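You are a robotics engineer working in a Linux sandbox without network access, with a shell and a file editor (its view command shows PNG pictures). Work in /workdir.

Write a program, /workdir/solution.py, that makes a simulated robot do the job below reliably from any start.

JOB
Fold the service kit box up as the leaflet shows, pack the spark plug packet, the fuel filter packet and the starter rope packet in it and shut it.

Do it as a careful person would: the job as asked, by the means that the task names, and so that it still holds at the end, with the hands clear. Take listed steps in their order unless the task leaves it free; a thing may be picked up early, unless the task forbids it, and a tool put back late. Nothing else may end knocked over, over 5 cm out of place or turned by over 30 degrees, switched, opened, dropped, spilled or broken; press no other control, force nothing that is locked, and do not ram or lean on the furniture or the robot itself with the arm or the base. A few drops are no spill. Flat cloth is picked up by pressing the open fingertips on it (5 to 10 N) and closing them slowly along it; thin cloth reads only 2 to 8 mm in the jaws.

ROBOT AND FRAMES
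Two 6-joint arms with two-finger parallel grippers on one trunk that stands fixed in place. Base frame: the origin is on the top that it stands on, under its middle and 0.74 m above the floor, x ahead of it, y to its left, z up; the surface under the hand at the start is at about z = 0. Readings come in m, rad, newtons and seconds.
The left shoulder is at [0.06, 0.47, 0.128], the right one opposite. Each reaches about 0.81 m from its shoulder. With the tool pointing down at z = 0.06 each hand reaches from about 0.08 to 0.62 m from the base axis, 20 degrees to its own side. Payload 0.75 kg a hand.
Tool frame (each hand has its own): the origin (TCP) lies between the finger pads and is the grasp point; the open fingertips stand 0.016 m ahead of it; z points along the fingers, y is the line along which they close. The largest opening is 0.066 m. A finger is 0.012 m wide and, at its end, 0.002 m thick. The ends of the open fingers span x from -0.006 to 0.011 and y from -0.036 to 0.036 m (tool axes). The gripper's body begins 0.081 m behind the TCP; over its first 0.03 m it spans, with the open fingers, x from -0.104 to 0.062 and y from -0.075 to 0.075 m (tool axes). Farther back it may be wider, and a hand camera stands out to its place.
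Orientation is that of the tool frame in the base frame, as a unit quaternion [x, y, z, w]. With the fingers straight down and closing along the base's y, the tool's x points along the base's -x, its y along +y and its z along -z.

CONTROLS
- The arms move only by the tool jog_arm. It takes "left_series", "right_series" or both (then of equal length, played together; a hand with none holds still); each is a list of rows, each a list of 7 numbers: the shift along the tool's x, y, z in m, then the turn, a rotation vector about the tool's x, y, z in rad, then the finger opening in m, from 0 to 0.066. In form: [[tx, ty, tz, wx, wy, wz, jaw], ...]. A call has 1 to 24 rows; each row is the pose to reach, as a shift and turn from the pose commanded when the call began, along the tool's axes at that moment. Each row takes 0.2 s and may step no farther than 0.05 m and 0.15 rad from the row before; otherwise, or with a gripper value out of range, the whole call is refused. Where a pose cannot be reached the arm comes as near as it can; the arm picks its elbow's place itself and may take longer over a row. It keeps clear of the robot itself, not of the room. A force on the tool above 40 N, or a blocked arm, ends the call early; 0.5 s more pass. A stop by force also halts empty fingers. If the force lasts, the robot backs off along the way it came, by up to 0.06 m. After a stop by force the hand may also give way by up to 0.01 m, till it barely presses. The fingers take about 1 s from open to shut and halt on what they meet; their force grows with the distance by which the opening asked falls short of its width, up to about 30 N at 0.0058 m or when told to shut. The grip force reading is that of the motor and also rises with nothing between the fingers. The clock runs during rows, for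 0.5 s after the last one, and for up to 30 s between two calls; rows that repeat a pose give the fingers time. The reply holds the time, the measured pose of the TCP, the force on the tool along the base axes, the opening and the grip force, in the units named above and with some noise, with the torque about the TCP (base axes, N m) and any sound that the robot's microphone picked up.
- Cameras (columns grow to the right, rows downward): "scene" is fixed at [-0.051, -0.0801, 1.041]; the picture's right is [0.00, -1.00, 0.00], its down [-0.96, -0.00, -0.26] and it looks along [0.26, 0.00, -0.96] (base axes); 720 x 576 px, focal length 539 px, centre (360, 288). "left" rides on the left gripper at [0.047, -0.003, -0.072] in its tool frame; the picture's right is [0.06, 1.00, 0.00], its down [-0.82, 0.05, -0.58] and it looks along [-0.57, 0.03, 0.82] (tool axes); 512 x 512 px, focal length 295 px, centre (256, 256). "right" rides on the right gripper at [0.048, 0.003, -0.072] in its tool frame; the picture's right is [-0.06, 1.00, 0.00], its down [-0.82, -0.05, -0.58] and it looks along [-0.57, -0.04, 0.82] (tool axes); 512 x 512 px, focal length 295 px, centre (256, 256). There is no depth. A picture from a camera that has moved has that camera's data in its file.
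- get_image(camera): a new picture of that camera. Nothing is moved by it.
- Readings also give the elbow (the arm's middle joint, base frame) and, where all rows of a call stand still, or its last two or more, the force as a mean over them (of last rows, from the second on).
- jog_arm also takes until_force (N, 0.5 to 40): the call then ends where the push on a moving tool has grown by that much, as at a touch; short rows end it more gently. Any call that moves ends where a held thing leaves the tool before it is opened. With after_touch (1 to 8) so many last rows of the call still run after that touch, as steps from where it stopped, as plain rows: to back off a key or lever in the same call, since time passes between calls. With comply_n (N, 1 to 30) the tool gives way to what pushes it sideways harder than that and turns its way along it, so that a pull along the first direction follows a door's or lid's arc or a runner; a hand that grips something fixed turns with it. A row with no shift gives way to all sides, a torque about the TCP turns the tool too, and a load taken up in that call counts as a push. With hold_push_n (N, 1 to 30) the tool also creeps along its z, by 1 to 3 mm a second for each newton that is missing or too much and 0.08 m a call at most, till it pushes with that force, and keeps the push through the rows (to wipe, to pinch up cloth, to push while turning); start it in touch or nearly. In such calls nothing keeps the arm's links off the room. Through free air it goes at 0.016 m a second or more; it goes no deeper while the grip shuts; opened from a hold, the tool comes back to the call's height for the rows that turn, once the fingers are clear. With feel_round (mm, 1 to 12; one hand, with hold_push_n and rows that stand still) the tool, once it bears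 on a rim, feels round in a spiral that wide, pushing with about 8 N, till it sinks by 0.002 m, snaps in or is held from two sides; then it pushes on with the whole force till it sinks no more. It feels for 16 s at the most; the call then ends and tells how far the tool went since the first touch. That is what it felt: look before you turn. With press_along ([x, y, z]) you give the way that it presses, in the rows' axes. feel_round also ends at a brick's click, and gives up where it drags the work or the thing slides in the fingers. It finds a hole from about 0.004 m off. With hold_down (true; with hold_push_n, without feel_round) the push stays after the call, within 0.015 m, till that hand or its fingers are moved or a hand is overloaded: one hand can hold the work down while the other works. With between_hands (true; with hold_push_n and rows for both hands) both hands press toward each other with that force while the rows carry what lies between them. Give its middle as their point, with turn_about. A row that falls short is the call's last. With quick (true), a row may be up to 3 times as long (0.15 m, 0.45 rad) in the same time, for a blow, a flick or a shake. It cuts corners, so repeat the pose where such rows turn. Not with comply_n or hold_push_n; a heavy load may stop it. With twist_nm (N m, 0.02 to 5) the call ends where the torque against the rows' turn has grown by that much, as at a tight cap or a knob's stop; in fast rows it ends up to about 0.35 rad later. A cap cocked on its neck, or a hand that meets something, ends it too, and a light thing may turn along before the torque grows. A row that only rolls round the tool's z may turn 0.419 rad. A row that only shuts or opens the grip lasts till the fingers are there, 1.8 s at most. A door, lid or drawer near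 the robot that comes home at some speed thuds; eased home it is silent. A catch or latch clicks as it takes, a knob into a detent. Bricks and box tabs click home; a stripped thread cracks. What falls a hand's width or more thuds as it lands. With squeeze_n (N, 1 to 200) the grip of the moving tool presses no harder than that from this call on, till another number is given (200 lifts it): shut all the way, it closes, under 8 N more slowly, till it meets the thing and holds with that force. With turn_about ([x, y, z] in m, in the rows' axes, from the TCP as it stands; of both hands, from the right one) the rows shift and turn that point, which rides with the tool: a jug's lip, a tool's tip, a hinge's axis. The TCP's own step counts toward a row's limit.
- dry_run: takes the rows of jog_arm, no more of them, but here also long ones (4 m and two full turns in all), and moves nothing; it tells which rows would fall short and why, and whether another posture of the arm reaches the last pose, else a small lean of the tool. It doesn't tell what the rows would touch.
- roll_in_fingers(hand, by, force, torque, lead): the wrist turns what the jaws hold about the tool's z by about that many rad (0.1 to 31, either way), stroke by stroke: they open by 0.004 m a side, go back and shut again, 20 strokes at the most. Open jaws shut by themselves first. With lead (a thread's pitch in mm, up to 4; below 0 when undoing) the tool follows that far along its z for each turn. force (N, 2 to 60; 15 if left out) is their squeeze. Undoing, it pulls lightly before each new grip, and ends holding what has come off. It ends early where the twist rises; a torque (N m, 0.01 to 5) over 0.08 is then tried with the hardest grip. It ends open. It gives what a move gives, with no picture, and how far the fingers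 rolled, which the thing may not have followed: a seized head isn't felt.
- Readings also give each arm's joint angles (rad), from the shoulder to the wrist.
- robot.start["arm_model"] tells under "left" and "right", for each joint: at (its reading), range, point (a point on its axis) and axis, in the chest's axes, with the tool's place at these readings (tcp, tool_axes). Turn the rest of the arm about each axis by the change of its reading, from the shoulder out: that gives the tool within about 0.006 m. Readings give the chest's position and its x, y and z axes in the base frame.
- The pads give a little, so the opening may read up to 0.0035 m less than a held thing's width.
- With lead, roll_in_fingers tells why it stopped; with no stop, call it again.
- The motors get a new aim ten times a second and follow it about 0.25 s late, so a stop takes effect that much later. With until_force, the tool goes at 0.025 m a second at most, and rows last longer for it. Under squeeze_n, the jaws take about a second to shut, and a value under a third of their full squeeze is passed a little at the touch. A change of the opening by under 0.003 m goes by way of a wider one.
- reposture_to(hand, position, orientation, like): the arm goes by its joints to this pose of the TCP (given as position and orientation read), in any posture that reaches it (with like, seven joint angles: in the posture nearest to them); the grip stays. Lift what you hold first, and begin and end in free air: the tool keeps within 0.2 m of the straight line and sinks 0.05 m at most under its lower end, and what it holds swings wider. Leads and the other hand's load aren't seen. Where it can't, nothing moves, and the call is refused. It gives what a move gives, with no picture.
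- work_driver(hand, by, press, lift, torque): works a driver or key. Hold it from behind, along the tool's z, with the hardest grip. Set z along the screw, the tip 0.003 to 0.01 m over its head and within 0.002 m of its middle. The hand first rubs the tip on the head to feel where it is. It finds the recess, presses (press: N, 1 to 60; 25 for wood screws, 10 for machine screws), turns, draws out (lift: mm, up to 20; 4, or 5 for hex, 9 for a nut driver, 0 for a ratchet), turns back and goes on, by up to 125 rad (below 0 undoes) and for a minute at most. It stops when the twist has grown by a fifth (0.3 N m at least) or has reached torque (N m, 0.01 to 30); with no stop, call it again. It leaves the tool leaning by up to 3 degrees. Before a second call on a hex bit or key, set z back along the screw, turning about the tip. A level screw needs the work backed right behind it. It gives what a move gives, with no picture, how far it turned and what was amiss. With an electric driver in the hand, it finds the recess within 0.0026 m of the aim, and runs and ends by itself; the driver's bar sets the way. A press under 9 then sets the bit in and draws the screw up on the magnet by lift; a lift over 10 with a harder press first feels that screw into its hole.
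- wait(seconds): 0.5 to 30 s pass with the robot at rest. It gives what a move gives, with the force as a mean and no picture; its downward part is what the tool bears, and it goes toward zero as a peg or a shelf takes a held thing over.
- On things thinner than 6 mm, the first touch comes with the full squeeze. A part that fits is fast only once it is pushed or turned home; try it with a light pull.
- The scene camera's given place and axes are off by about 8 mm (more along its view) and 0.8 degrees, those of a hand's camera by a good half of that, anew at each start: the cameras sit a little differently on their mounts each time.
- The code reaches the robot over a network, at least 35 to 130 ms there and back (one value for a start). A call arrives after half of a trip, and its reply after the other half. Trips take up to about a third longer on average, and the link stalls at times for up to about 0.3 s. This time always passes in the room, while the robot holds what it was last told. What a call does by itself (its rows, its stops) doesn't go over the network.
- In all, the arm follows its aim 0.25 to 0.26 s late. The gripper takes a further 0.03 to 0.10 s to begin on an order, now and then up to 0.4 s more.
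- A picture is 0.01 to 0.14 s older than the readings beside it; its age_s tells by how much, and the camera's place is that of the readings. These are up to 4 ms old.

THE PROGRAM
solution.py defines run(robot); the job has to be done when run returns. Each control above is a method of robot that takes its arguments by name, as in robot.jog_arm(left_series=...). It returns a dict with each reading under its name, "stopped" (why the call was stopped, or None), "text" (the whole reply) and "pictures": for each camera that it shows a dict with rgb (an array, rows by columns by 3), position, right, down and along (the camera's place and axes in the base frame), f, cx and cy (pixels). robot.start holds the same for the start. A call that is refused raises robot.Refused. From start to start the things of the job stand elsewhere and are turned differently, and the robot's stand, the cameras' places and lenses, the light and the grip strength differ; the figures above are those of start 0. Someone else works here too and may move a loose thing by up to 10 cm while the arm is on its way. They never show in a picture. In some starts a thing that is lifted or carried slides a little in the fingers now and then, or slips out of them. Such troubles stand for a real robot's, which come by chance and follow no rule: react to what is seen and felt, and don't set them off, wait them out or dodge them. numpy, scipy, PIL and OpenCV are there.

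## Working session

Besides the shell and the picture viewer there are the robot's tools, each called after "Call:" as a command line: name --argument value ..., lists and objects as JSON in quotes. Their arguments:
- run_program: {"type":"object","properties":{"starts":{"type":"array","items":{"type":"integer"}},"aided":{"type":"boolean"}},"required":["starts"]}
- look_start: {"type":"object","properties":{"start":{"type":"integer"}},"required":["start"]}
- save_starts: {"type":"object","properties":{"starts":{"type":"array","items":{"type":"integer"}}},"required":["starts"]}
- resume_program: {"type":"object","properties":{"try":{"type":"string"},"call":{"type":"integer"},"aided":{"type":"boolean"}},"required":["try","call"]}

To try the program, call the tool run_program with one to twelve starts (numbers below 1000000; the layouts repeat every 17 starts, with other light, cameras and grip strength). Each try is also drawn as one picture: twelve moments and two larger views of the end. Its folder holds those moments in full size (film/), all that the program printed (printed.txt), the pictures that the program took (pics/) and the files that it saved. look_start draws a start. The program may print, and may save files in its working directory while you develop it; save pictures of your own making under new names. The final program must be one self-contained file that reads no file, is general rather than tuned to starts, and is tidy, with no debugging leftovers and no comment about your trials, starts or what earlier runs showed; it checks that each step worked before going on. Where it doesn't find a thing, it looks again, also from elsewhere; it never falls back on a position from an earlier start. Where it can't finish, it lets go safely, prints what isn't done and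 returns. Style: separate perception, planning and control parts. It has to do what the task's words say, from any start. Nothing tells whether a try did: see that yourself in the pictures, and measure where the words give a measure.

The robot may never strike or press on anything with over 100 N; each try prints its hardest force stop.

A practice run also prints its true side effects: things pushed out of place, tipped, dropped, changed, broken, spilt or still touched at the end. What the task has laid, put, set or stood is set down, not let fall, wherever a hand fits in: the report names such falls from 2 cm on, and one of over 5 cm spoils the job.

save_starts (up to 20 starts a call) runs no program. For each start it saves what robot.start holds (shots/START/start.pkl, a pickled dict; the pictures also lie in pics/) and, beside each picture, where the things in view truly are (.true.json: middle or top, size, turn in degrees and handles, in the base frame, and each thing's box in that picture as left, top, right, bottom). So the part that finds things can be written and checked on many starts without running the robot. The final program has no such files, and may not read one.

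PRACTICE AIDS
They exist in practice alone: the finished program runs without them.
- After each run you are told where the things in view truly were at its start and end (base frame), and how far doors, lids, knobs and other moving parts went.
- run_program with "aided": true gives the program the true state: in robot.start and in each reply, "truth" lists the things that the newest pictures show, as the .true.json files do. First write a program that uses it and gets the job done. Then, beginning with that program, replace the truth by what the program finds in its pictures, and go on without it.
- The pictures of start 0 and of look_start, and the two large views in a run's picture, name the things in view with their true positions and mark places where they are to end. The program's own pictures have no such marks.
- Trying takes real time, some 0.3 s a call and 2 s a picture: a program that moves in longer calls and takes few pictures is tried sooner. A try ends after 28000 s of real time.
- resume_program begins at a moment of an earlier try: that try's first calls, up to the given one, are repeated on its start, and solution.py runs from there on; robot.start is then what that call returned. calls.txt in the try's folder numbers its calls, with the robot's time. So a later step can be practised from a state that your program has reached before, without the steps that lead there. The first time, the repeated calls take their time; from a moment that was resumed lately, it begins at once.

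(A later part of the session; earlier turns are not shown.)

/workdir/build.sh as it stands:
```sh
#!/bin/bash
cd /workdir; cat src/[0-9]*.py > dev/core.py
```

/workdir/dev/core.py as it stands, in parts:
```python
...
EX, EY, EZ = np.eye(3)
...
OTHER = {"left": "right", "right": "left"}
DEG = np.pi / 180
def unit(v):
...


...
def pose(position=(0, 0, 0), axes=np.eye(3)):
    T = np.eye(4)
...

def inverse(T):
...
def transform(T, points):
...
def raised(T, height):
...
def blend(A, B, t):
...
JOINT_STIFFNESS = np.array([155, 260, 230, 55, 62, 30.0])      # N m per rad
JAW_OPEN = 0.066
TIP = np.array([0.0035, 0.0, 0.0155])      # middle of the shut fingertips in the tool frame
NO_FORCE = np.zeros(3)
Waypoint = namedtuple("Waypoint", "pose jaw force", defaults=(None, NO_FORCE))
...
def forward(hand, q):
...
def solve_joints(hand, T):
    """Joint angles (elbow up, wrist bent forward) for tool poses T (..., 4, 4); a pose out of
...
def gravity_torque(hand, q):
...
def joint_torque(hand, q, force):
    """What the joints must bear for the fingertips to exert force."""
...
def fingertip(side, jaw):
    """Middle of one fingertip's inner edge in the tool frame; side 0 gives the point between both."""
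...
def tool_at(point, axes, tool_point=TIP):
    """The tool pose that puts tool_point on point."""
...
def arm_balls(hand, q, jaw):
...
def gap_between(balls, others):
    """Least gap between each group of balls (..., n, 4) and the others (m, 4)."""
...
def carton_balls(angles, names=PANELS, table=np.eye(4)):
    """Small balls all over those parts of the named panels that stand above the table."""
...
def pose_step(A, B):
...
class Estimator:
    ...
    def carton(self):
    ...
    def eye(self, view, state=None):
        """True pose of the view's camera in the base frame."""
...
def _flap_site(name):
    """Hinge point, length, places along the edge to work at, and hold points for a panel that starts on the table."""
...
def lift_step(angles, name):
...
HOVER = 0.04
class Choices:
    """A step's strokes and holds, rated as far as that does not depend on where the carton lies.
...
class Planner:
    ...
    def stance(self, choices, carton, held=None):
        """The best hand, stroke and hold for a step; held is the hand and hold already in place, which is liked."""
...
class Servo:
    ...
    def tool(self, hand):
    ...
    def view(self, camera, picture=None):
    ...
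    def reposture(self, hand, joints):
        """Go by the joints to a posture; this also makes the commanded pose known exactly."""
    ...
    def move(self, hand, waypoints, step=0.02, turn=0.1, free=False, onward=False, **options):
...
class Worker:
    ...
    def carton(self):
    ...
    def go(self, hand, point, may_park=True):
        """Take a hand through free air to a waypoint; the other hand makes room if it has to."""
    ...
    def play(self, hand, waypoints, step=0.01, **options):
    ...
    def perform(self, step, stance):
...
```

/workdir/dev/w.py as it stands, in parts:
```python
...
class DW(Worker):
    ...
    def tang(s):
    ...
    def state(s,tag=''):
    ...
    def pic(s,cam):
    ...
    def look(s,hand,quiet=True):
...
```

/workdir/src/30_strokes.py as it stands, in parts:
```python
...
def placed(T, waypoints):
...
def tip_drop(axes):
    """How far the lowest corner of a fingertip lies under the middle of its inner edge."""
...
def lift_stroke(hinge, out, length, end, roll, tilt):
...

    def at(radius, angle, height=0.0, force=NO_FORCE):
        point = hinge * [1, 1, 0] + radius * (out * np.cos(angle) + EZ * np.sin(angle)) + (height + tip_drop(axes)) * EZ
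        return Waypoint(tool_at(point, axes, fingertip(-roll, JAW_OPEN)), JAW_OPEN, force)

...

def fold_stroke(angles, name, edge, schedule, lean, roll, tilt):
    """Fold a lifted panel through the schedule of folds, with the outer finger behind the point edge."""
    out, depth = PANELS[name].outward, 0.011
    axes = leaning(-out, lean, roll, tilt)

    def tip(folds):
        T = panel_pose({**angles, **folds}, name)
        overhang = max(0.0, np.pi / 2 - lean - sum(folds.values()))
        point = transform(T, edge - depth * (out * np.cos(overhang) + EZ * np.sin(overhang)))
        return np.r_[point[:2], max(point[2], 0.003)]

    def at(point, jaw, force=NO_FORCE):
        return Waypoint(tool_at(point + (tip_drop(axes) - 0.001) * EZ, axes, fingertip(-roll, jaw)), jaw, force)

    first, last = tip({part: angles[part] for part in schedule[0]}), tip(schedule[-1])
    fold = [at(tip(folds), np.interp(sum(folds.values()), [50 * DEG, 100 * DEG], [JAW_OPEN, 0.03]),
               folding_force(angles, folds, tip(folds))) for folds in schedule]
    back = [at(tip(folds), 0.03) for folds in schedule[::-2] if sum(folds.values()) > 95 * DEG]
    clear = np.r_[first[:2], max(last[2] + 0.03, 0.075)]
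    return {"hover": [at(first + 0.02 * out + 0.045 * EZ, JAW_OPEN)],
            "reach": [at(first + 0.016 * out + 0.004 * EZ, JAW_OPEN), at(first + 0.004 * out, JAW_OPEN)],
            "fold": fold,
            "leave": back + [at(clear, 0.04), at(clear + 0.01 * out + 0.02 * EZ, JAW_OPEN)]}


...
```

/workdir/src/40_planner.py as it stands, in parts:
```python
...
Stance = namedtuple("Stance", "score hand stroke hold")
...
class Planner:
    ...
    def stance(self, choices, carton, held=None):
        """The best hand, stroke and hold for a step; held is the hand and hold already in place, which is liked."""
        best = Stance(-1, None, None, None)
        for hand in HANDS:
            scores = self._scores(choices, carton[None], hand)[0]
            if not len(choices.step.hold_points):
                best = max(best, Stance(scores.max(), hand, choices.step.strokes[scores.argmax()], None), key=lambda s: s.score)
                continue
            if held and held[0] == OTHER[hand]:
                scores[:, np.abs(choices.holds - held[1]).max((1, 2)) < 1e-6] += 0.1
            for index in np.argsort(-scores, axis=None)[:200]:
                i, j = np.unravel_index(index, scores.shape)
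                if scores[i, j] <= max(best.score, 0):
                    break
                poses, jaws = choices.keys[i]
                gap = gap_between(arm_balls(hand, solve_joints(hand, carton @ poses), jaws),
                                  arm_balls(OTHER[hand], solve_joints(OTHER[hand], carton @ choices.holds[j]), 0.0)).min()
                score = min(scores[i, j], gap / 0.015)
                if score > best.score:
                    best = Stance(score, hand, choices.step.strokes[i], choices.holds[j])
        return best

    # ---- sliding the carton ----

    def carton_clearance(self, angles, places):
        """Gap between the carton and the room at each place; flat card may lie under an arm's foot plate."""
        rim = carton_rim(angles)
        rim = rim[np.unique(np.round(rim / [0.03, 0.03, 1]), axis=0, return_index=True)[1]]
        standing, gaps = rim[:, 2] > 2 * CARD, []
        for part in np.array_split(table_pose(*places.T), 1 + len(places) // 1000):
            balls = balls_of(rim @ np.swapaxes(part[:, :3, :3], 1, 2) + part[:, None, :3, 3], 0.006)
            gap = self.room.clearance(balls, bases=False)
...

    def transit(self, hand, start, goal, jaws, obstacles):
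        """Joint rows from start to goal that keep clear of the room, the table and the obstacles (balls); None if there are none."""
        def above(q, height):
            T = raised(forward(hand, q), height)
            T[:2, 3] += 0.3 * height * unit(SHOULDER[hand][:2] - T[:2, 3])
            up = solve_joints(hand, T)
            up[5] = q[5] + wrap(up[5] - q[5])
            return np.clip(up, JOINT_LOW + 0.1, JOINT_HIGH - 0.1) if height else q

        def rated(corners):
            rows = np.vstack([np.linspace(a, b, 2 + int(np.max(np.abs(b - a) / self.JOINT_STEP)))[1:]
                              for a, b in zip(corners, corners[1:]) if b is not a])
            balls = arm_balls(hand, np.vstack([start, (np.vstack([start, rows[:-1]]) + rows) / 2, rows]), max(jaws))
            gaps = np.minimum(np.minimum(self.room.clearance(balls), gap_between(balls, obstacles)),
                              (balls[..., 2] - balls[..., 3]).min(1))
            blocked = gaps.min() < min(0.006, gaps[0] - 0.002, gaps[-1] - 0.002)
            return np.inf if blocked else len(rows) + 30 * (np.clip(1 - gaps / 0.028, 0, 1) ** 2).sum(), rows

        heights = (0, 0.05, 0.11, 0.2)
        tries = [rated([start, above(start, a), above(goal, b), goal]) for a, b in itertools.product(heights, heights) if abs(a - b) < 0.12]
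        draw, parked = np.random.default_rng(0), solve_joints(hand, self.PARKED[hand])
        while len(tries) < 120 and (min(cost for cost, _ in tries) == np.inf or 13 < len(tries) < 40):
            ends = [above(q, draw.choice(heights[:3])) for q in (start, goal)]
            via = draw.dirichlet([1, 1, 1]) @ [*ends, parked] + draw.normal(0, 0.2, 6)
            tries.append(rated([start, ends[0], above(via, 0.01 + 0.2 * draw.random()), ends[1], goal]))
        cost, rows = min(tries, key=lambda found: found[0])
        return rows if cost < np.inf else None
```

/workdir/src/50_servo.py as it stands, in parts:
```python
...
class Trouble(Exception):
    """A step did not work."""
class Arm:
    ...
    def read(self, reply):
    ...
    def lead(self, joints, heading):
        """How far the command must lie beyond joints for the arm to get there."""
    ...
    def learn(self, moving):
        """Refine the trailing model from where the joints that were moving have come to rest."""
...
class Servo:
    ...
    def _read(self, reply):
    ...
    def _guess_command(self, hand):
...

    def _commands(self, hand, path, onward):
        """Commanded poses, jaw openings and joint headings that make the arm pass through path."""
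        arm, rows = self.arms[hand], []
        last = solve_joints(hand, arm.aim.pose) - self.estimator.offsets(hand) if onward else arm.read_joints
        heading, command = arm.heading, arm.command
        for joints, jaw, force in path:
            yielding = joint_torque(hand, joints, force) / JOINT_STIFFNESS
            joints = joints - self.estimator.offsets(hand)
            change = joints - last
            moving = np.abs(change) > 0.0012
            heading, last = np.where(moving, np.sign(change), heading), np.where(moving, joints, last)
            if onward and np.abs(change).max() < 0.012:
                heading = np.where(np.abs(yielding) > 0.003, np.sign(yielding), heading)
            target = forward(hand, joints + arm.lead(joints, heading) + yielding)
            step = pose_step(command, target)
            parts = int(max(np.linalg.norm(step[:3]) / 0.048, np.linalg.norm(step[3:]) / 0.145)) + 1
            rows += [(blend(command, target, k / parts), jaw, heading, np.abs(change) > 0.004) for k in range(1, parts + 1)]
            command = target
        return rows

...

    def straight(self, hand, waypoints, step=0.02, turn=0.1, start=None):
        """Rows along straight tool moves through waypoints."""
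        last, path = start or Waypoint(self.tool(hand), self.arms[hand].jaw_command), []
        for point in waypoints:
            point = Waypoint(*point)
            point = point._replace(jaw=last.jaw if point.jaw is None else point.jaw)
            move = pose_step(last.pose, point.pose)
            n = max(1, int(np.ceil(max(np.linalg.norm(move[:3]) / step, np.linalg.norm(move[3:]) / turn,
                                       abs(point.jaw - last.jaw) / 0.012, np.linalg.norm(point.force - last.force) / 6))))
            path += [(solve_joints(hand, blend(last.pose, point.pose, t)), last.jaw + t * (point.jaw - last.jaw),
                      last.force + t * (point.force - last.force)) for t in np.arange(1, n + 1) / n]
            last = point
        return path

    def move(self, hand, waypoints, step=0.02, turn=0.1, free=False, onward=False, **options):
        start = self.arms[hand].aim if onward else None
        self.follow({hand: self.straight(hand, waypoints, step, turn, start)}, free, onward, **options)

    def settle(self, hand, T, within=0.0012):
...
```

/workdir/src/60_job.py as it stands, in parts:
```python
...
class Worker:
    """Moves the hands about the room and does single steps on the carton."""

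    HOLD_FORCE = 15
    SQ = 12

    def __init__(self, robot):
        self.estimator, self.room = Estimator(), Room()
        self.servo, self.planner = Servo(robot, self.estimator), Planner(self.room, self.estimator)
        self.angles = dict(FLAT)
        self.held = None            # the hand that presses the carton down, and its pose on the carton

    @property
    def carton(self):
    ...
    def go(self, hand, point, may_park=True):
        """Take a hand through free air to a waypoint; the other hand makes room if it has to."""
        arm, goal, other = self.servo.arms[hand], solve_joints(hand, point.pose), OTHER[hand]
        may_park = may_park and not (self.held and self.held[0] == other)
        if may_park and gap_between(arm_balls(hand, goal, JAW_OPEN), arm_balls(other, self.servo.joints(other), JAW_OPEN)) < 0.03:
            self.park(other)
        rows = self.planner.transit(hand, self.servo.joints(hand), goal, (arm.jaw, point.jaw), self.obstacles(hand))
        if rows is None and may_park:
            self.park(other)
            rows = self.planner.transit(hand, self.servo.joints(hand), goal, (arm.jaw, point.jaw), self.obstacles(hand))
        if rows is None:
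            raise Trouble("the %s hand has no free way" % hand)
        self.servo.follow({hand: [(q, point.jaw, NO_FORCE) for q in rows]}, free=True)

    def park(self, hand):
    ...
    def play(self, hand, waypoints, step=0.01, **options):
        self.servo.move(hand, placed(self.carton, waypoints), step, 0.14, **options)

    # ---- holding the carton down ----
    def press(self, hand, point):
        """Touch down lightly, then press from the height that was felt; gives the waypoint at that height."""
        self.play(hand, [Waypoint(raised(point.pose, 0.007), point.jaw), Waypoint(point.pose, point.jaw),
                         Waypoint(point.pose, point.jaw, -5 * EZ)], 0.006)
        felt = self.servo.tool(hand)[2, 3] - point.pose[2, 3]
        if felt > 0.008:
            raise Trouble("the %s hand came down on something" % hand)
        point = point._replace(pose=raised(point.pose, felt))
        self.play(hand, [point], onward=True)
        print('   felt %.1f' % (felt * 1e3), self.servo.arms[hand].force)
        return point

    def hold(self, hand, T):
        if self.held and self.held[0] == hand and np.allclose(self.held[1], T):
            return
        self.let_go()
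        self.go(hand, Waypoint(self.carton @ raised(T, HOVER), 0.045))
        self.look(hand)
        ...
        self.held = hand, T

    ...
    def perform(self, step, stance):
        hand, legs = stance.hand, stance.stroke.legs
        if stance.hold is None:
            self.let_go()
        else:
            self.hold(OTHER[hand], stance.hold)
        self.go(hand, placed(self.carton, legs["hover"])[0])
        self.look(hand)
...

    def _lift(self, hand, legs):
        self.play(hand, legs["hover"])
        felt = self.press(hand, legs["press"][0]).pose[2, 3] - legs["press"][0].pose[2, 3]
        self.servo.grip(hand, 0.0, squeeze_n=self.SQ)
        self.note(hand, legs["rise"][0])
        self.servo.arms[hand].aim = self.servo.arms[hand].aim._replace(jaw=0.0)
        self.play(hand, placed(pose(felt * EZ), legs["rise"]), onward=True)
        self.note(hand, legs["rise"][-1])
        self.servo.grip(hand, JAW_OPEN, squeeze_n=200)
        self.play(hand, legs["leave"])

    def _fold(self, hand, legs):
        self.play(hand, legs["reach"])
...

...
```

```bash
cd /workdir && head -70 runs/029_start4/printed.txt | cut -c1-250
```

```text
== left side right 0.875 0.03
  held 1.7999999999999972 
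     53 left err [ 2.9 -6.1  0.8] F [-4.8  6.1 18.5] t 87.8
     57 right err [-8.4 -0.6  0.2] F [-9.9  0.8 17.6] t 96.0
     57 left err [-0.4 -1.6  0.9] F [-2.8  4.2 20.2] t 96.0
     58 right err [56.6 -1.5  0. ] F [-0.7  0.6 -8.5] t 101.0
     58 left err [ 6.4 -0.5  1. ] F [-3.7  9.6 22.2] t 101.0
59   err [56.6 -1.5  0. ] F [-1.  1. -8.] w 65.6 box [0.231, -0.205, 0.002] -10.0 0 
     60 right err [56.8 -1.6  0.4] F [-0.  -0.3 -7.9] t 103.4
62 look box [0.231, -0.206, 0.002] -10.0 0 
== right side right 0.905 0
     63 left err [  2.1   2.7 -40.1] F [-1.7  2.4 -7.2] t 106.3
  held 1.7999999999999972 
     70 left err [ 2.7 -6.1  0.9] F [ 2.2 -1.  17.8] t 117.2
     74 right err [ 6.2 -0.1 -0.8] F [16.1  8.7 11.1] t 124.7
     74 left err [ 1.3 -0.5  0.8] F [-1.4  3.5 21.3] t 124.7
     75 right err [-52.3  -1.4   0.7] F [ 8.6  9.5 -1.4] t 129.7
     75 left err [ 0.  -1.4  0.9] F [-3.2  5.9 21. ] t 129.7
76   err [-52.3  -1.4   0.7] F [ 9. 10. -1.] w 65.4 box [0.228, -0.209, 0.002] -10.0 0 RS=5
     77 right err [-50.6  -1.5   1.6] F [-0.9 -0.5 -8. ] t 132.1
79 look box [0.228, -0.209, 0.002] -10.0 0 RS=5
== left wing left 0.9 0.1
     80 left err [ -2.3   1.4 -34.6] F [ 2.2 -4.4 -7.2] t 134.7
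  held 1.8000000000000114 
     88 right err [0.3 2.1 0. ] F [-1.  -2.4 20.1] t 154.4
     92 left err [-10.    1.2   0.2] F [-11.5  12.5  12.9] t 163.1
     92 right err [-0.9  0.8  0. ] F [-1.  -4.8 20.6] t 163.1
     93 left err [19.6 -4.1  3.5] F [-0.9  2.5 -5.5] t 168.2
     93 right err [ 9.5  0.1 -0. ] F [ 5.7 -1.1 20. ] t 168.2
94   err [19.6 -4.1  3.5] F [-1.  2. -6.] w 65.9 box [0.242, -0.206, 0.002] -8.0 0 RS=5 LLW=9
     95 left err [29.  -1.4  1.2] F [-0.   1.7 -8.1] t 170.5
97 look box [0.242, -0.206, 0.002] -8.0 0 RS=5 LLW=9
== right wing right 1.0 0
     98 right err [  0.1   0.1 -14.2] F [-0.2 -1.3 -7.6] t 173.1
  held 1.8000000000000114 
     105 left err [ 0.5 -2.5  0.3] F [  5.1 -10.6  22.7] t 185.4
     109 right err [ 4.8 -1.4 -0.2] F [13.1 17.8  1.7] t 193.3
     109 left err [ 0.3 -0.8  0.3] F [ 3.  -4.7 20.6] t 193.3
     110 right err [-56.7  -1.1   0.1] F [ 9.8 19.6 -2. ] t 198.4
     110 left err [-5.4 -4.7  0.5] F [-3.6  1.9 20.4] t 198.4
111   err [-56.7  -1.1   0.1] F [10. 20. -2.] w 66.0 box [0.236, -0.212, 0.002] -7.0 0 RS=5 RLW=8 LLW=9
     112 right err [-56.2  -1.5   0.9] F [-1.4 -1.3 -7.7] t 200.7
114 look box [0.236, -0.212, 0.002] -7.0 0 RS=5 RLW=8 LLW=9
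== flap left 0.955 0.045
     115 left err [ -3.7   0.4 -25.7] F [ -0.2   0.6 -10.5] t 203.8
the left hand has no free way
Traceback (most recent call last):
  File "solution.py", line 39, in run
    try: d.perform(ch.step,st); d.look(st.hand,False)
         ~~~~~~~~~^^^^^^^^^^^^
  File "/workdir/dev/core.py", line 1364, in perform
    self.hold(OTHER[hand], stance.hold)
    ~~~~~~~~~^^^^^^^^^^^^^^^^^^^^^^^^^^
  File "solution.py", line 17, in hold
    s.let_go(); s.go(hand,Waypoint(s.carton@raised(T,HOVER),.045)); s.look(hand)
                ~~~~^^^^^^^^^^^^^^^^^^^^^^^^^^^^^^^^^^^^^^^^^^^^^^
  File "/workdir/dev/core.py", line 1309, in go
    self.park(other)
    ~~~~~~~~~^^^^^^^
  File "/workdir/dev/core.py", line 1322, in park
    self.go(hand, Waypoint(Planner.PARKED[hand], JAW_OPEN), may_park=False)
    ~~~~~~~^^^^^^^^^^^^^^^^^^^^^^^^^^^^^^^^^^^^^^^^^^^^^^^^^^^^^^^^^^^^^^^^
  File "/workdir/dev/core.py", line 1315, in go
    raise Trouble("the %s hand has no free way" % hand)
core.Trouble: the left hand has no free way

During handling of the above exception, another exception occurred:

Traceback (most recent call last):
```

```bash
cd /workdir
cat > dev/x.py <<'EOF'
from w import *
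def wrist_force(S,hand):
    a=S.arms[hand]; q=a.read_joints
    tau=(solve_joints(hand,a.command)-q-a.trail[:,1]*gravity_torque(hand,q))*JOINT_STIFFNESS
    J=np.stack([joint_torque(hand,q,e) for e in np.eye(3)],1); w=1/(a.trail[:,0]*JOINT_STIFFNESS+.1)
    return np.linalg.lstsq(J*w[:,None],tau*w,rcond=None)[0]
class X(DW):
    P=13; N=18
    def push(s,hand,way,force,waypoints,step=.01,**o):
        a=s.servo.arms[hand]
        s.play(hand,waypoints,step,onward=True,hold_push_n=force,press_along=(a.command[:3,:3].T@s.carton[:3,:3]@way).tolist(),**o)
    def sync(s,hand):
        s.servo.reposture(hand,solve_joints(hand,raised(s.servo.tool(hand),.005)))
    def hold(s,hand,T):
        if s.held and s.held[0]==hand and np.allclose(s.held[1],T): return
        s.let_go(); s.go(hand,Waypoint(s.carton@raised(T,HOVER),.045)); s.look(hand)
        s.play(hand,[Waypoint(raised(T,.014),0.),Waypoint(raised(T,.004),0.)],free=True); s.play(hand,[Waypoint(T,0.)],onward=True)
        s.push(hand,-EZ,s.N,[Waypoint(T,0.)]*6,hold_down=True); s.held=hand,T; s.tell(hand,T)
    def tell(s,hand,T):
        a=s.servo.arms[hand]; C=s.carton
        print('    ',s.r.n,hand,'err',(transform(inverse(C)@s.servo.tool(hand),TIP)-transform(T,TIP))*1e3,'F',C[:3,:3].T@a.force,'t %.1f'%s.servo.reply['t'])
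    def let_go(s):
        if s.held:
            hand,s.held=s.held[0],None; a=s.servo.arms[hand]
            s.servo.move(hand,[(raised(a.aim.pose,.075),None)],.015,onward=True); s.sync(hand)
EOF
cat > solution.py <<'EOF'
import sys; sys.path.insert(0,'/workdir/dev')
from x import *
class Y(X):
    def _lift(s,hand,legs):
        S=s.servo; a=S.arms[hand]; name=s.name
        out=legs['hover'][0].pose[:3,3]-legs['reach'][-1].pose[:3,3]; out=unit(out*[1,1,0]); T0=legs['reach'][-1].pose
        roll=np.sign(-out@T0[:3,1]); hinge,L=_flap_site(name)[:2]
        def row(tag,pic=True):
            tip=transform(inverse(s.carton)@S.tool(hand),fingertip(-roll,JAW_OPEN))-hinge*[1,1,0]; F=s.carton[:3,:3].T@wrist_force(S,hand)
            th=0
            if pic: S.view(hand); th=s.tang()[name]
            h=transform(inverse(s.carton)@S.tool(s.held[0]),TIP)@out
            print('  %s t%.1f r %.1f z %.1f th %.1f dz %.2f P %.1f up %.1f hold %.1f'%(tag,S.reply['t'],tip@out*1e3,tip[2]*1e3,th/DEG,(tip[2]-L*np.sin(th))*1e3,-F@out,F[2],h*1e3)); return tip,F
        s.play(hand,legs['hover']+legs['reach'][:1]); s.play(hand,legs['reach'][1:],.004,onward=True); tip,F=row('reach',0)
        P=0
        for k in range(3):
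            P+=np.clip(s.P+F@out,-10,12); s.play(hand,[Waypoint(T0,JAW_OPEN,-P*out-3*EZ)],onward=True); tip,F=row('push',0)
        for z in (0,2,4,6,8,10,10,10,10,13,16,19,22,25,28):
            z*=1e-3; P+=np.clip(s.P+F@out,-2,2)*.7
            s.play(hand,[Waypoint(pose(z*EZ-(L-np.sqrt(L*L-z*z))*out)@T0,JAW_OPEN,-P*out)],onward=True); tip,F=row('z%d'%(z*1e3))
            if -F@out<4: break
        s.play(hand,legs['leave'])
from core import _flap_site
def run(robot):
    d=Y(robot,('025_start4',48))
    for n in ['right side','left wing','flap']:
        ch=Choices(lift_step(d.angles,n)); st=d.planner.stance(ch,d.carton); print('==',n,st.hand,st.score,st.stroke and st.stroke.cost); d.name=n
        if st.stroke:
            d.perform(ch.step,st); d.look(st.hand,False)
EOF
```

```text
(no output)
```

Call:
resume_program --try "025_start4" --call 48 --aided true

```text
start 4: the program crashed; ended at 126 s after 52 calls; force stops 0; side effects: kit box lid is still touched; picture: runs/030_start4/film.png
truly, at the start (base frame, m): service kit box middle [0.214, -0.144, 0.002], turned -38.0 degrees; spark plug packet middle [0.087, 0.098, 0.01], turned 172.0 degrees; service kit box inside top [0.215, -0.143, 0.003], turned -38.0 degrees; fuel filter packet middle [0.237, 0.162, 0.01], turned 120.0 degrees; starter rope packet middle [0.677, 0.152, 0.009], turned 20.0 degrees; service kit box right back ear middle [0.36, -0.153, 0.002], turned to 0.0 degrees (shut 90.0, open 0.0); service kit box right side middle [0.308, -0.219, 0.002], turned to 0.0 degrees (shut 90.0, open 0.0); box leaflet middle [0.549, -0.132, 0.133], turned -105.0 degrees; service kit box right lid wing middle [0.404, -0.081, 0.002], turned to 0.0 degrees (shut 90.0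, open 0.0); service kit box lid flap middle [0.363, 0.044, 0.002], turned to 0.0 degrees (shut 90.0, open 0.0); service kit box right front ear middle [0.253, -0.287, 0.002], turned to -0.0 degrees (shut 90.0, open 0.0); service kit box back wall middle [0.267, -0.077, 0.002], turned to -0.0 degrees (shut 90.0, open 0.0); service kit box left lid wing middle [0.232, 0.055, 0.002], turned to 0.0 degrees (shut 90.0, open 0.0); service kit box lid middle [0.316, -0.015, 0.002], turned to -0.0 degrees (shut 90.0, open 0.0); service kit box front wall middle [0.16, -0.211, 0.002], turned to -0.0 degrees (shut 90.0, open 0.0); service kit box wall top middle [0.144, -0.232, 0.002], turned to -0.0 degrees (shut 90.0, open 0.0)
truly, at the end (base frame, m): service kit box middle [0.217, -0.202, 0.002], turned -12.0 degrees; spark plug packet middle [0.087, 0.098, 0.01], turned 172.0 degrees; service kit box inside top [0.217, -0.2, 0.003], turned -12.0 degrees; fuel filter packet middle [0.237, 0.162, 0.01], turned 120.0 degrees; starter rope packet middle [0.677, 0.152, 0.009], turned 20.0 degrees; service kit box lid middle [0.252, -0.04, 0.001], turned to 0.0 degrees (shut 90.0, open 0.0); service kit box lid flap middle [0.268, 0.034, 0.002], turned to 0.1 degrees (shut 90.0, open 0.0); service kit box right lid wing middle [0.359, -0.06, 0.002], turned to 0.1 degrees (shut 90.0, open 0.0); service kit box right side middle [0.334, -0.227, 0.003], turned to 2.8 degrees (shut 90.0, open 0.0); service kit box back wall middle [0.235, -0.118, 0.002], turned to -0.1 degrees (shut 90.0, open 0.0); service kit box right back ear middle [0.352, -0.144, 0.003], turned to 0.1 degrees (shut 90.0, open 0.0); service kit box right front ear middle [0.316, -0.312, 0.003], turned to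 0.1 degrees (shut 90.0, open 0.0); service kit box left lid wing middle [0.145, -0.014, 0.002], turned to 0.0 degrees (shut 90.0, open 0.0); service kit box left back ear middle [0.117, -0.093, 0.002], turned to 0.1 degrees (shut 90.0, open 0.0); service kit box front wall middle [0.199, -0.285, 0.002], turned to 0.1 degrees (shut 90.0, open 0.0); box leaflet middle [0.549, -0.132, 0.133], turned -105.0 degrees
truly, parts that move: service kit box right back ear turns from 90 (shut) to 0 (open) degrees: 0 at the start, 0 to 0.1 on the way, 0.1 at the end; service kit box right side turns from 90 (shut) to 0 (open) degrees: 0 at the start, 0 to 18.4 on the way, 2.8 at the end; service kit box right lid wing turns from 90 (shut) to 0 (open) degrees: 0 at the start, 0 to 0.1 on the way, 0.1 at the end; service kit box lid flap turns from 90 (shut) to 0 (open) degrees: 0 at the start, 0 to 0.1 on the way, 0.1 at the end; service kit box right front ear turns from 90 (shut) to 0 (open) degrees: -0 at the start, -0 to 0.1 on the way, 0.1 at the end; service kit box back wall turns from 90 (shut) to 0 (open) degrees: -0 at the start, -0.1 to 0.2 on the way, -0.1 at the end; service kit box left lid wing turns from 90 (shut) to 0 (open) degrees: 0 at the start, 0 to 0 on the way, 0 at the end; service kit box lid turns from 90 (shut) to 0 (open) degrees: -0 at the start, -0.2 to -0 on the way, 0 at the end
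== right side right 0.945 0
     53 left err [ 2.  -5.8  1. ] F [ 1.  -4.5 18.7] t 88.4
  reach t98.1 r 52.0 z 0.0 th 0.0 dz 0.03 P 6.4 up -14.9 hold -39.9
  push t99.1 r 46.3 z 0.1 th 0.0 dz 0.07 P 9.6 up -12.2 hold -39.9
  push t99.9 r 45.8 z 0.2 th 0.0 dz 0.17 P 12.9 up -12.0 hold -40.0
  push t100.7 r 45.5 z 0.3 th 0.0 dz 0.34 P 12.9 up -12.2 hold -40.2
  z0 t101.5 r 44.0 z 0.4 th 0.1 dz 0.34 P 12.2 up -10.1 hold -41.4
  z2 t102.4 r 42.7 z 0.5 th 0.1 dz 0.41 P 12.2 up -8.0 hold -42.5
  z4 t103.4 r 42.0 z 0.6 th 0.1 dz 0.52 P 12.5 up -6.7 hold -43.2
  z6 t104.3 r 40.7 z 0.4 th 0.1 dz 0.32 P 12.8 up -5.3 hold -44.4
  z8 t105.2 r 39.1 z 0.7 th 0.2 dz 0.54 P 12.2 up -4.8 hold -46.0
  z10 t106.0 r 38.6 z 0.8 th 0.2 dz 0.60 P 12.9 up -1.5 hold -46.3
  z10 t107.0 r 38.3 z 0.7 th 0.2 dz 0.51 P 12.7 up -2.1 hold -46.6
  z10 t107.8 r 37.6 z 0.6 th 0.2 dz 0.41 P 12.3 up -3.0 hold -47.3
  z10 t108.7 r 36.6 z 0.7 th 0.3 dz 0.46 P 12.1 up -4.6 hold -48.5
  z13 t109.6 r 36.1 z 1.0 th 0.3 dz 0.71 P 13.5 up -2.2 hold -48.8
  z16 t110.5 r 34.7 z 1.9 th 1.9 dz 0.32 P 13.0 up -1.4 hold -50.1
  z19 t111.5 r 33.5 z 4.5 th 4.8 dz 0.51 P 13.4 up -2.6 hold -50.8
  z22 t112.4 r 32.9 z 7.9 th 9.1 dz 0.40 P 13.2 up -5.4 hold -51.4
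  z25 t113.3 r 31.9 z 11.7 th 13.7 dz 0.46 P 13.0 up -5.8 hold -51.6
  z28 t114.2 r 30.9 z 15.3 th 18.4 dz 0.34 P 13.5 up -7.6 hold -51.8
93 look box [0.209, -0.208, 0.002] -12.0 0 RS=3
== left wing right 0.7530025312496158 0.1
     100 left err [ 2.3 -1.4  0.5] F [ 5.8 -8.8 21.7] t 126.0
Traceback (most recent call last):
  File "solution.py", line 29, in run
    d.perform(ch.step,st); d.look(st.hand,False)
    ~~~~~~~~~^^^^^^^^^^^^
  File "/workdir/dev/core.py", line 1365, in perform
    self.go(hand, placed(self.carton, legs["hover"])[0])
    ~~~~~~~^^^^^^^^^^^^^^^^^^^^^^^^^^^^^^^^^^^^^^^^^^^^^
  File "/workdir/dev/core.py", line 1315, in go
    raise Trouble("the %s hand has no free way" % hand)
core.Trouble: the right hand has no free way
```

```bash
cd /workdir && cat runs/030_start4/printed.txt | cut -c1-200
```

```text
== right side right 0.945 0
     53 left err [ 2.  -5.8  1. ] F [ 1.  -4.5 18.7] t 88.4
  reach t98.1 r 52.0 z 0.0 th 0.0 dz 0.03 P 6.4 up -14.9 hold -39.9
  push t99.1 r 46.3 z 0.1 th 0.0 dz 0.07 P 9.6 up -12.2 hold -39.9
  push t99.9 r 45.8 z 0.2 th 0.0 dz 0.17 P 12.9 up -12.0 hold -40.0
  push t100.7 r 45.5 z 0.3 th 0.0 dz 0.34 P 12.9 up -12.2 hold -40.2
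  z0 t101.5 r 44.0 z 0.4 th 0.1 dz 0.34 P 12.2 up -10.1 hold -41.4
  z2 t102.4 r 42.7 z 0.5 th 0.1 dz 0.41 P 12.2 up -8.0 hold -42.5
  z4 t103.4 r 42.0 z 0.6 th 0.1 dz 0.52 P 12.5 up -6.7 hold -43.2
  z6 t104.3 r 40.7 z 0.4 th 0.1 dz 0.32 P 12.8 up -5.3 hold -44.4
  z8 t105.2 r 39.1 z 0.7 th 0.2 dz 0.54 P 12.2 up -4.8 hold -46.0
  z10 t106.0 r 38.6 z 0.8 th 0.2 dz 0.60 P 12.9 up -1.5 hold -46.3
  z10 t107.0 r 38.3 z 0.7 th 0.2 dz 0.51 P 12.7 up -2.1 hold -46.6
  z10 t107.8 r 37.6 z 0.6 th 0.2 dz 0.41 P 12.3 up -3.0 hold -47.3
  z10 t108.7 r 36.6 z 0.7 th 0.3 dz 0.46 P 12.1 up -4.6 hold -48.5
  z13 t109.6 r 36.1 z 1.0 th 0.3 dz 0.71 P 13.5 up -2.2 hold -48.8
  z16 t110.5 r 34.7 z 1.9 th 1.9 dz 0.32 P 13.0 up -1.4 hold -50.1
  z19 t111.5 r 33.5 z 4.5 th 4.8 dz 0.51 P 13.4 up -2.6 hold -50.8
  z22 t112.4 r 32.9 z 7.9 th 9.1 dz 0.40 P 13.2 up -5.4 hold -51.4
  z25 t113.3 r 31.9 z 11.7 th 13.7 dz 0.46 P 13.0 up -5.8 hold -51.6
  z28 t114.2 r 30.9 z 15.3 th 18.4 dz 0.34 P 13.5 up -7.6 hold -51.8
93 look box [0.209, -0.208, 0.002] -12.0 0 RS=3
== left wing right 0.7530025312496158 0.1
     100 left err [ 2.3 -1.4  0.5] F [ 5.8 -8.8 21.7] t 126.0
Traceback (most recent call last):
  File "solution.py", line 29, in run
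    d.perform(ch.step,st); d.look(st.hand,False)
    ~~~~~~~~~^^^^^^^^^^^^
  File "/workdir/dev/core.py", line 1365, in perform
    self.go(hand, placed(self.carton, legs["hover"])[0])
    ~~~~~~~^^^^^^^^^^^^^^^^^^^^^^^^^^^^^^^^^^^^^^^^^^^^^
  File "/workdir/dev/core.py", line 1315, in go
    raise Trouble("the %s hand has no free way" % hand)
core.Trouble: the right hand has no free way
```

```bash
cd /workdir
python - <<'EOF'
p='src/50_servo.py'; s=open(p).read()
a=s.index('    def _commands'); b=s.index('    def straight')
s=s[:a]+'''    def _targets(self, hand, path, onward):
        """Commanded poses, jaw openings and joint headings that make the arm pass through path."""
        arm, offsets, rows = self.arms[hand], self.estimator.offsets(hand), []
        before = anchor = solve_joints(hand, arm.aim.pose) - offsets if onward else arm.read_joints
        heading = arm.heading
        for joints, jaw, force in path:
            yielding, joints = joint_torque(hand, joints, force) / JOINT_STIFFNESS, joints - offsets
            change = joints - anchor
            moving = np.abs(change) > 0.0012
            heading, anchor = np.where(moving, np.sign(change), heading), np.where(moving, joints, anchor)
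            if np.abs(joints - before).max() < 1e-5:
                heading = np.where(np.abs(yielding) > 0.002, np.sign(yielding), heading)
            rows.append((forward(hand, joints + arm.lead(joints, heading) + yielding), jaw, heading, np.abs(change) > 0.004))
            before = joints
        return rows

    def _play(self, targets, options):
        """Send the targets, cut into rows of allowed length, in as few calls as may be."""
        commands, rows = {hand: self.arms[hand].command for hand in targets}, []
        for k in range(max(map(len, targets.values()))):
            due = {hand: path[min(k, len(path) - 1)] for hand, path in targets.items()}
            steps = np.array([pose_step(commands[hand], due[hand][0]) for hand in due])
            parts = int((np.linalg.norm(steps.reshape(-1, 2, 3), axis=2) / [0.048, 0.145]).max()) + 1
            rows += [{hand: (blend(commands[hand], target[0], (i + 1) / parts), *target[1:3]) for hand, target in due.items()}
                     for i in range(parts)]
            commands = {hand: target[0] for hand, target in due.items()}
        for first in range(0, len(rows), self.ROWS):
            batch = rows[first:first + self.ROWS]
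            self._read(self.robot.jog_arm(**options, **{
                hand + "_series": [[*pose_step(self.arms[hand].command, row[hand][0]).tolist(), float(row[hand][1])] for row in batch]
                for hand in targets}))
            for hand, row in batch[-1].items():
                self.arms[hand].command, self.arms[hand].jaw_command, self.arms[hand].heading = row
            if self.reply["stopped"]:
                for hand in targets:
                    self._guess_command(hand)
                raise Trouble("the arm stopped: " + self.reply["stopped"])

    def follow(self, paths, free=False, onward=False, **options):
        """Play {hand: [(true joint angles, jaw, force to exert), ...]}, one entry a row; free says that nothing is touched."""
        targets = {hand: self._targets(hand, path, onward) for hand, path in paths.items()}
        for hand, path in paths.items():
            self.arms[hand].aim = Waypoint(forward(hand, path[-1][0]), *path[-1][1:])
        self._play(targets, options)
        if free:
            for hand, rows in targets.items():
                self.arms[hand].learn(rows[-1][3])

'''+s[b:]
s=s.replace('''    def move(self, hand, waypoints, step=0.02, turn=0.1, free=False, onward=False, **options):
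        start = self.arms[hand].aim if onward else None
        self.follow({hand: self.straight(hand, waypoints, step, turn, start)}, free, onward, **options)
''','''    def move(self, hand, waypoints, step=0.02, turn=0.1, free=False, onward=False, braced=False, **options):
        """onward goes on from the last waypoint, not from where the tool is; braced has the other hand, which is
        pressing down, push against this one's sideways forces."""
        paths = {hand: self.straight(hand, waypoints, step, turn, self.arms[hand].aim if onward else None)}
        if braced:
            T, jaw, press = self.arms[OTHER[hand]].aim
            paths[OTHER[hand]] = [(solve_joints(OTHER[hand], T), jaw, np.r_[-force[:2], press[2]]) for _, _, force in paths[hand]]
        self.follow(paths, free, onward, **options)
''')
open(p,'w').write(s)

p='src/30_strokes.py'; s=open(p).read()
a=s.index('    def at(radius, angle, height=0.0, force=NO_FORCE)'); b=s.index('def fold_stroke')
s=s[:a]+'''    def at(radius, angle=0.0, height=0.0, push=0.0, down=0.0):
        spoke = out * np.cos(angle) + EZ * np.sin(angle)
        point = hinge * [1, 1, 0] + radius * spoke + (height + tip_drop(axes)) * EZ
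        return Waypoint(tool_at(point, axes, fingertip(-roll, JAW_OPEN)), JAW_OPEN, -push * spoke - down * EZ)

    clear, touching = length + 0.004, length - 0.002
    return {"hover": [at(length + 0.012, height=0.035)],
            "reach": [at(length + 0.008, height=0.006), at(clear), at(clear, down=4), at(clear, push=4, down=3),
                      at(touching, push=5, down=3), at(touching, push=14, down=2)],
            "rise": [at(touching, angle, push=14) for angle in np.r_[np.array([1, 2.5, 4, 6]) * DEG, np.arange(8 * DEG, end, 2.5 * DEG)]],
            "leave": [at(length + 0.012, 0.8 * end), at(length + 0.012, 0.8 * end, 0.03)]}


'''+s[b:]
open(p,'w').write(s)

p='src/60_job.py'; s=open(p).read()
s=s.replace('''        self.servo.move(hand, placed(self.carton, waypoints), step, 0.14, **options)
''','''        braced = bool(self.held) and self.held[0] != hand and options.get("onward", False)
        self.servo.move(hand, placed(self.carton, waypoints), step, 0.14, braced=braced, **options)
''')
s=s.replace('''        self.play(hand, [point], onward=True)
        print('   felt %.1f' % (felt * 1e3), self.servo.arms[hand].force)
''','''        self.play(hand, [point._replace(force=-5 * EZ), point], onward=True)
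''')
a=s.index('    def _lift'); b=s.index('    def _fold')
s=s[:a]+'''    def _lift(self, hand, legs):
        self.play(hand, legs["hover"] + legs["reach"][:1])
        self.play(hand, legs["reach"][1:], 0.003, onward=True)
        self.note(hand, legs["reach"][-1])
        self.play(hand, legs["rise"], onward=True)
        self.note(hand, legs["rise"][-1])
        self.play(hand, legs["leave"], onward=True)

'''+s[b:]
s=s.replace("    HOLD_FORCE = 15\n    SQ = 12\n","    HOLD_FORCE = 16\n")
open(p,'w').write(s)

p='src/40_planner.py'; s=open(p).read()
s=s.replace('''                score = min(scores[i, j], gap / 0.015)
                if score > best.score:
                    best = Stance(score, hand, choices.step.strokes[i], choices.holds[j])
''','''                score = min(scores[i, j], gap / 0.015)
                if score > max(best.score, 0) and self._way_in(hand, carton @ poses[0], np.vstack([holder, card])):
                    best = Stance(score, hand, choices.step.strokes[i], choices.holds[j])
''')
s=s.replace('''                gap = gap_between(arm_balls(hand, solve_joints(hand, carton @ poses), jaws),
                                  arm_balls(OTHER[hand], solve_joints(OTHER[hand], carton @ choices.holds[j]), 0.0)).min()
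''','''                holder = arm_balls(OTHER[hand], solve_joints(OTHER[hand], carton @ choices.holds[j]), 0.0)
                gap = gap_between(arm_balls(hand, solve_joints(hand, carton @ poses), jaws), holder).min()
''')
s=s.replace('''        best = Stance(-1, None, None, None)
''','''        best, card = Stance(-1, None, None, None), carton_balls(choices.step.shapes[0], table=carton)
''')
s=s.replace('''    # ---- sliding the carton ----
''','''    def _way_in(self, hand, T, obstacles):
        ends = solve_joints(hand, np.array([self.PARKED[hand], T]))
        return self.transit(hand, *ends, [JAW_OPEN], obstacles, patience=0) is not None

    # ---- sliding the carton ----
''')
s=s.replace("def transit(self, hand, start, goal, jaws, obstacles):","def transit(self, hand, start, goal, jaws, obstacles, patience=200):")
s=s.replace("while len(tries) < 120 and","while len(tries) < patience and")
open(p,'w').write(s)
p='src/60_job.py'; s=open(p).read()
s=s.replace('''        if rows is None:
            raise Trouble("the %s hand has no free way" % hand)
''','''        if rows is None:
            raise Trouble("the %s hand has no free way" % hand)
''')
s=s.replace('''        if stance.hold is None:
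            self.let_go()
        else:
            self.hold(OTHER[hand], stance.hold)
''','''        if not (self.held and self.held[0] != hand and np.allclose(self.held[1], stance.hold)):
            self.let_go()
            self.park(hand)
            self.hold(OTHER[hand], stance.hold)
''')
s=s.replace('''        if self.held and self.held[0] == hand and np.allclose(self.held[1], T):
            return
        self.let_go()
        self.go(hand, Waypoint(self.carton @ raised(T, HOVER), 0.045))''','''        self.go(hand, Waypoint(self.carton @ raised(T, HOVER), 0.045))''')
open(p,'w').write(s)
EOF
./build.sh
cat > dev/x.py <<'EOF'
from w import *
def wrist_force(S,hand):
    a=S.arms[hand]; q=a.read_joints
    tau=(solve_joints(hand,a.command)-q-a.trail[:,1]*gravity_torque(hand,q))*JOINT_STIFFNESS
    J=np.stack([joint_torque(hand,q,e) for e in np.eye(3)],1); w=1/(a.trail[:,0]*JOINT_STIFFNESS+.1)
    return np.linalg.lstsq(J*w[:,None],tau*w,rcond=None)[0]
class X(DW):
    def note(s,hand,p,tag=''):
        a=s.servo.arms[hand]; C=s.carton; t=inverse(C)@s.servo.tool(hand); s.pic(hand); R=C[:3,:3].T
        h=s.held and 'hold %s |F|%.0f'%(((transform(inverse(C)@s.servo.tool(s.held[0]),TIP)-transform(s.held[1],TIP))*1e3).round(),np.linalg.norm(s.servo.arms[s.held[0]].force))
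        s.state('  err %s f %s |F|%.0f w %.1f %s'%((transform(t,TIP)-transform(p.pose,TIP))*1e3,(R@wrist_force(s.servo,hand)).round(),np.linalg.norm(a.force),a.jaw*1e3,h))
EOF
cat > solution.py <<'EOF'
import sys; sys.path.insert(0,'/workdir/dev')
from x import *
def run(robot):
    d=X(robot,('025_start4',48))
    for n in ['left side','right side','left wing','right wing','flap','inner wall']:
        t=time.process_time(); ch=Choices(lift_step(d.angles,n)); st=d.planner.stance(ch,d.carton,d.held); print('==',n,st.hand,st.score,st.stroke and st.stroke.cost,time.process_time()-t)
        if st.stroke:
            d.perform(ch.step,st); d.look(st.hand,False)
EOF
```

```text
(no output)
```

Call:
resume_program --try "025_start4" --call 48 --aided true

```text
start 4: the program crashed; ended at 185 s after 56 calls; force stops 1, the hardest at 45 N; side effects: kit box lid is still touched; picture: runs/031_start4/film.png
truly, at the start (base frame, m): service kit box middle [0.214, -0.144, 0.002], turned -38.0 degrees; spark plug packet middle [0.087, 0.098, 0.01], turned 172.0 degrees; service kit box inside top [0.215, -0.143, 0.003], turned -38.0 degrees; fuel filter packet middle [0.237, 0.162, 0.01], turned 120.0 degrees; starter rope packet middle [0.677, 0.152, 0.009], turned 20.0 degrees; service kit box right back ear middle [0.36, -0.153, 0.002], turned to 0.0 degrees (shut 90.0, open 0.0); service kit box right side middle [0.308, -0.219, 0.002], turned to 0.0 degrees (shut 90.0, open 0.0); box leaflet middle [0.549, -0.132, 0.133], turned -105.0 degrees; service kit box right lid wing middle [0.404, -0.081, 0.002], turned to 0.0 degrees (shut 90.0, open 0.0); service kit box lid flap middle [0.363, 0.044, 0.002], turned to 0.0 degrees (shut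 90.0, open 0.0); service kit box right front ear middle [0.253, -0.287, 0.002], turned to -0.0 degrees (shut 90.0, open 0.0); service kit box back wall middle [0.267, -0.077, 0.002], turned to -0.0 degrees (shut 90.0, open 0.0); service kit box left lid wing middle [0.232, 0.055, 0.002], turned to 0.0 degrees (shut 90.0, open 0.0); service kit box lid middle [0.316, -0.015, 0.002], turned to -0.0 degrees (shut 90.0, open 0.0); service kit box front wall middle [0.16, -0.211, 0.002], turned to -0.0 degrees (shut 90.0, open 0.0); service kit box wall top middle [0.144, -0.232, 0.002], turned to -0.0 degrees (shut 90.0, open 0.0)
truly, at the end (base frame, m): service kit box middle [0.221, -0.195, 0.002], turned -15.0 degrees; spark plug packet middle [0.087, 0.098, 0.01], turned 172.0 degrees; service kit box inside top [0.221, -0.194, 0.003], turned -15.0 degrees; starter rope packet middle [0.677, 0.152, 0.009], turned 20.0 degrees; service kit box lid middle [0.264, -0.036, 0.002], turned to 0.0 degrees (shut 90.0, open 0.0); service kit box left lid wing middle [0.159, -0.004, 0.002], turned to 0.5 degrees (shut 90.0, open 0.0); service kit box lid flap middle [0.283, 0.037, 0.002], turned to 0.2 degrees (shut 90.0, open 0.0); service kit box back wall middle [0.243, -0.113, 0.002], turned to -0.0 degrees (shut 90.0, open 0.0); service kit box left back ear middle [0.127, -0.082, 0.006], turned to 0.1 degrees (shut 90.0, open 0.0); service kit box right lid wing middle [0.37, -0.061, 0.002], turned to 0.2 degrees (shut 90.0, open 0.0); service kit box right back ear middle [0.358, -0.144, 0.007], turned to 0.1 degrees (shut 90.0, open 0.0); service kit box left side middle [0.105, -0.164, 0.006], turned to 11.7 degrees (shut 90.0, open 0.0); service kit box right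 side middle [0.336, -0.226, 0.007], turned to 13.5 degrees (shut 90.0, open 0.0); service kit box inner wall middle [0.185, -0.329, 0.002], turned to 0.1 degrees (shut 90.0, open 0.0); service kit box right front ear middle [0.313, -0.311, 0.007], turned to 0.2 degrees (shut 90.0, open 0.0); service kit box front wall middle [0.199, -0.277, 0.002], turned to 0.2 degrees (shut 90.0, open 0.0)
truly, parts that move: service kit box right back ear turns from 90 (shut) to 0 (open) degrees: 0 at the start, 0 to 0.1 on the way, 0.1 at the end; service kit box right side turns from 90 (shut) to 0 (open) degrees: 0 at the start, 0 to 36.8 on the way, 13.5 at the end; service kit box right lid wing turns from 90 (shut) to 0 (open) degrees: 0 at the start, 0 to 0.2 on the way, 0.2 at the end; service kit box lid flap turns from 90 (shut) to 0 (open) degrees: 0 at the start, 0 to 0.2 on the way, 0.2 at the end; service kit box right front ear turns from 90 (shut) to 0 (open) degrees: -0 at the start, -0 to 0.2 on the way, 0.2 at the end; service kit box back wall turns from 90 (shut) to 0 (open) degrees: -0 at the start, -0.1 to 0.2 on the way, -0 at the end; service kit box left lid wing turns from 90 (shut) to 0 (open) degrees: 0 at the start, 0 to 0.5 on the way, 0.5 at the end; service kit box lid turns from 90 (shut) to 0 (open) degrees: -0 at the start, -0.2 to 0.1 on the way, 0 at the end
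3, 0.001] -12.0 0 RS=37 LS=12
80 look box [0.217, -0.193, 0.001] -12.0 0 RS=14 LS=12
== left wing left 1.0 0 0.1352648219999999
93   err [-2.3 -1.4  0.4] f [ 17.  -1. -11.] |F|34 w 66.2 hold [-2. -2.  0.] |F|25 box [0.217, -0.195, 0.002] -11.0 0 RS=14 LS=12
   [94] left hand out of reach, approached as far as the arm can row 2 (row 2: the arm would meet the other arm; short by 0.023 m and 0.035 rad)
95   err [ -9.2  -1.8 -21.4] f [ 8. 15. -1.] |F|34 w 66.2 hold [-2. -2.  0.] |F|25 box [0.217, -0.195, 0.002] -11.0 0 RS=14 LS=12
97 look box [0.217, -0.195, 0.002] -11.0 0 RS=14 LS=12
== right wing right 1.0 0 0.1096509000000001
   refit None
   [104] STOP stopped in row 2 (left hand): the force on the tool passed its limit at 45 N (the readings are from after the stop); the commanded pose is now the measured one
Traceback (most recent call last):
  File "solution.py", line 8, in run
    d.perform(ch.step,st); d.look(st.hand,False)
    ~~~~~~~~~^^^^^^^^^^^^
  File "/workdir/dev/core.py", line 1374, in perform
    self.hold(OTHER[hand], stance.hold)
    ~~~~~~~~~^^^^^^^^^^^^^^^^^^^^^^^^^^
  File "/workdir/dev/core.py", line 1358, in hold
    self.press(hand, Waypoint(T, 0.0, -self.HOLD_FORCE * EZ))
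    ~~~~~~~~~~^^^^^^^^^^^^^^^^^^^^^^^^^^^^^^^^^^^^^^^^^^^^^^^
  File "/workdir/dev/core.py", line 1351, in press
    self.play(hand, [point._replace(force=-5 * EZ), point], onward=True)
    ~~~~~~~~~^^^^^^^^^^^^^^^^^^^^^^^^^^^^^^^^^^^^^^^^^^^^^^^^^^^^^^^^^^^
  File "/workdir/dev/core.py", line 1339, in play
    self.servo.move(hand, placed(self.carton, waypoints), step, 0.14, braced=braced, **options)
    ~~~~~~~~~~~~~~~^^^^^^^^^^^^^^^^^^^^^^^^^^^^^^^^^^^^^^^^^^^^^^^^^^^^^^^^^^^^^^^^^^^^^^^^^^^^
  File "/workdir/dev/core.py", line 1276, in move
    self.follow(paths, free, onward, **options)
    ~~~~~~~~~~~^^^^^^^^^^^^^^^^^^^^^^^^^^^^^^^^
  File "/workdir/dev/core.py", line 1250, in follow
    self._play(targets, options)
    ~~~~~~~~~~^^^^^^^^^^^^^^^^^^
  File "/workdir/dev/core.py", line 1243, in _play
    raise Trouble("the arm stopped: " + self.reply["stopped"])
core.Trouble: the arm stopped: stopped in row 2 (left hand): the force on the tool passed its limit at 45 N (the readings are from after the stop); the commanded pose is now the measured one
```

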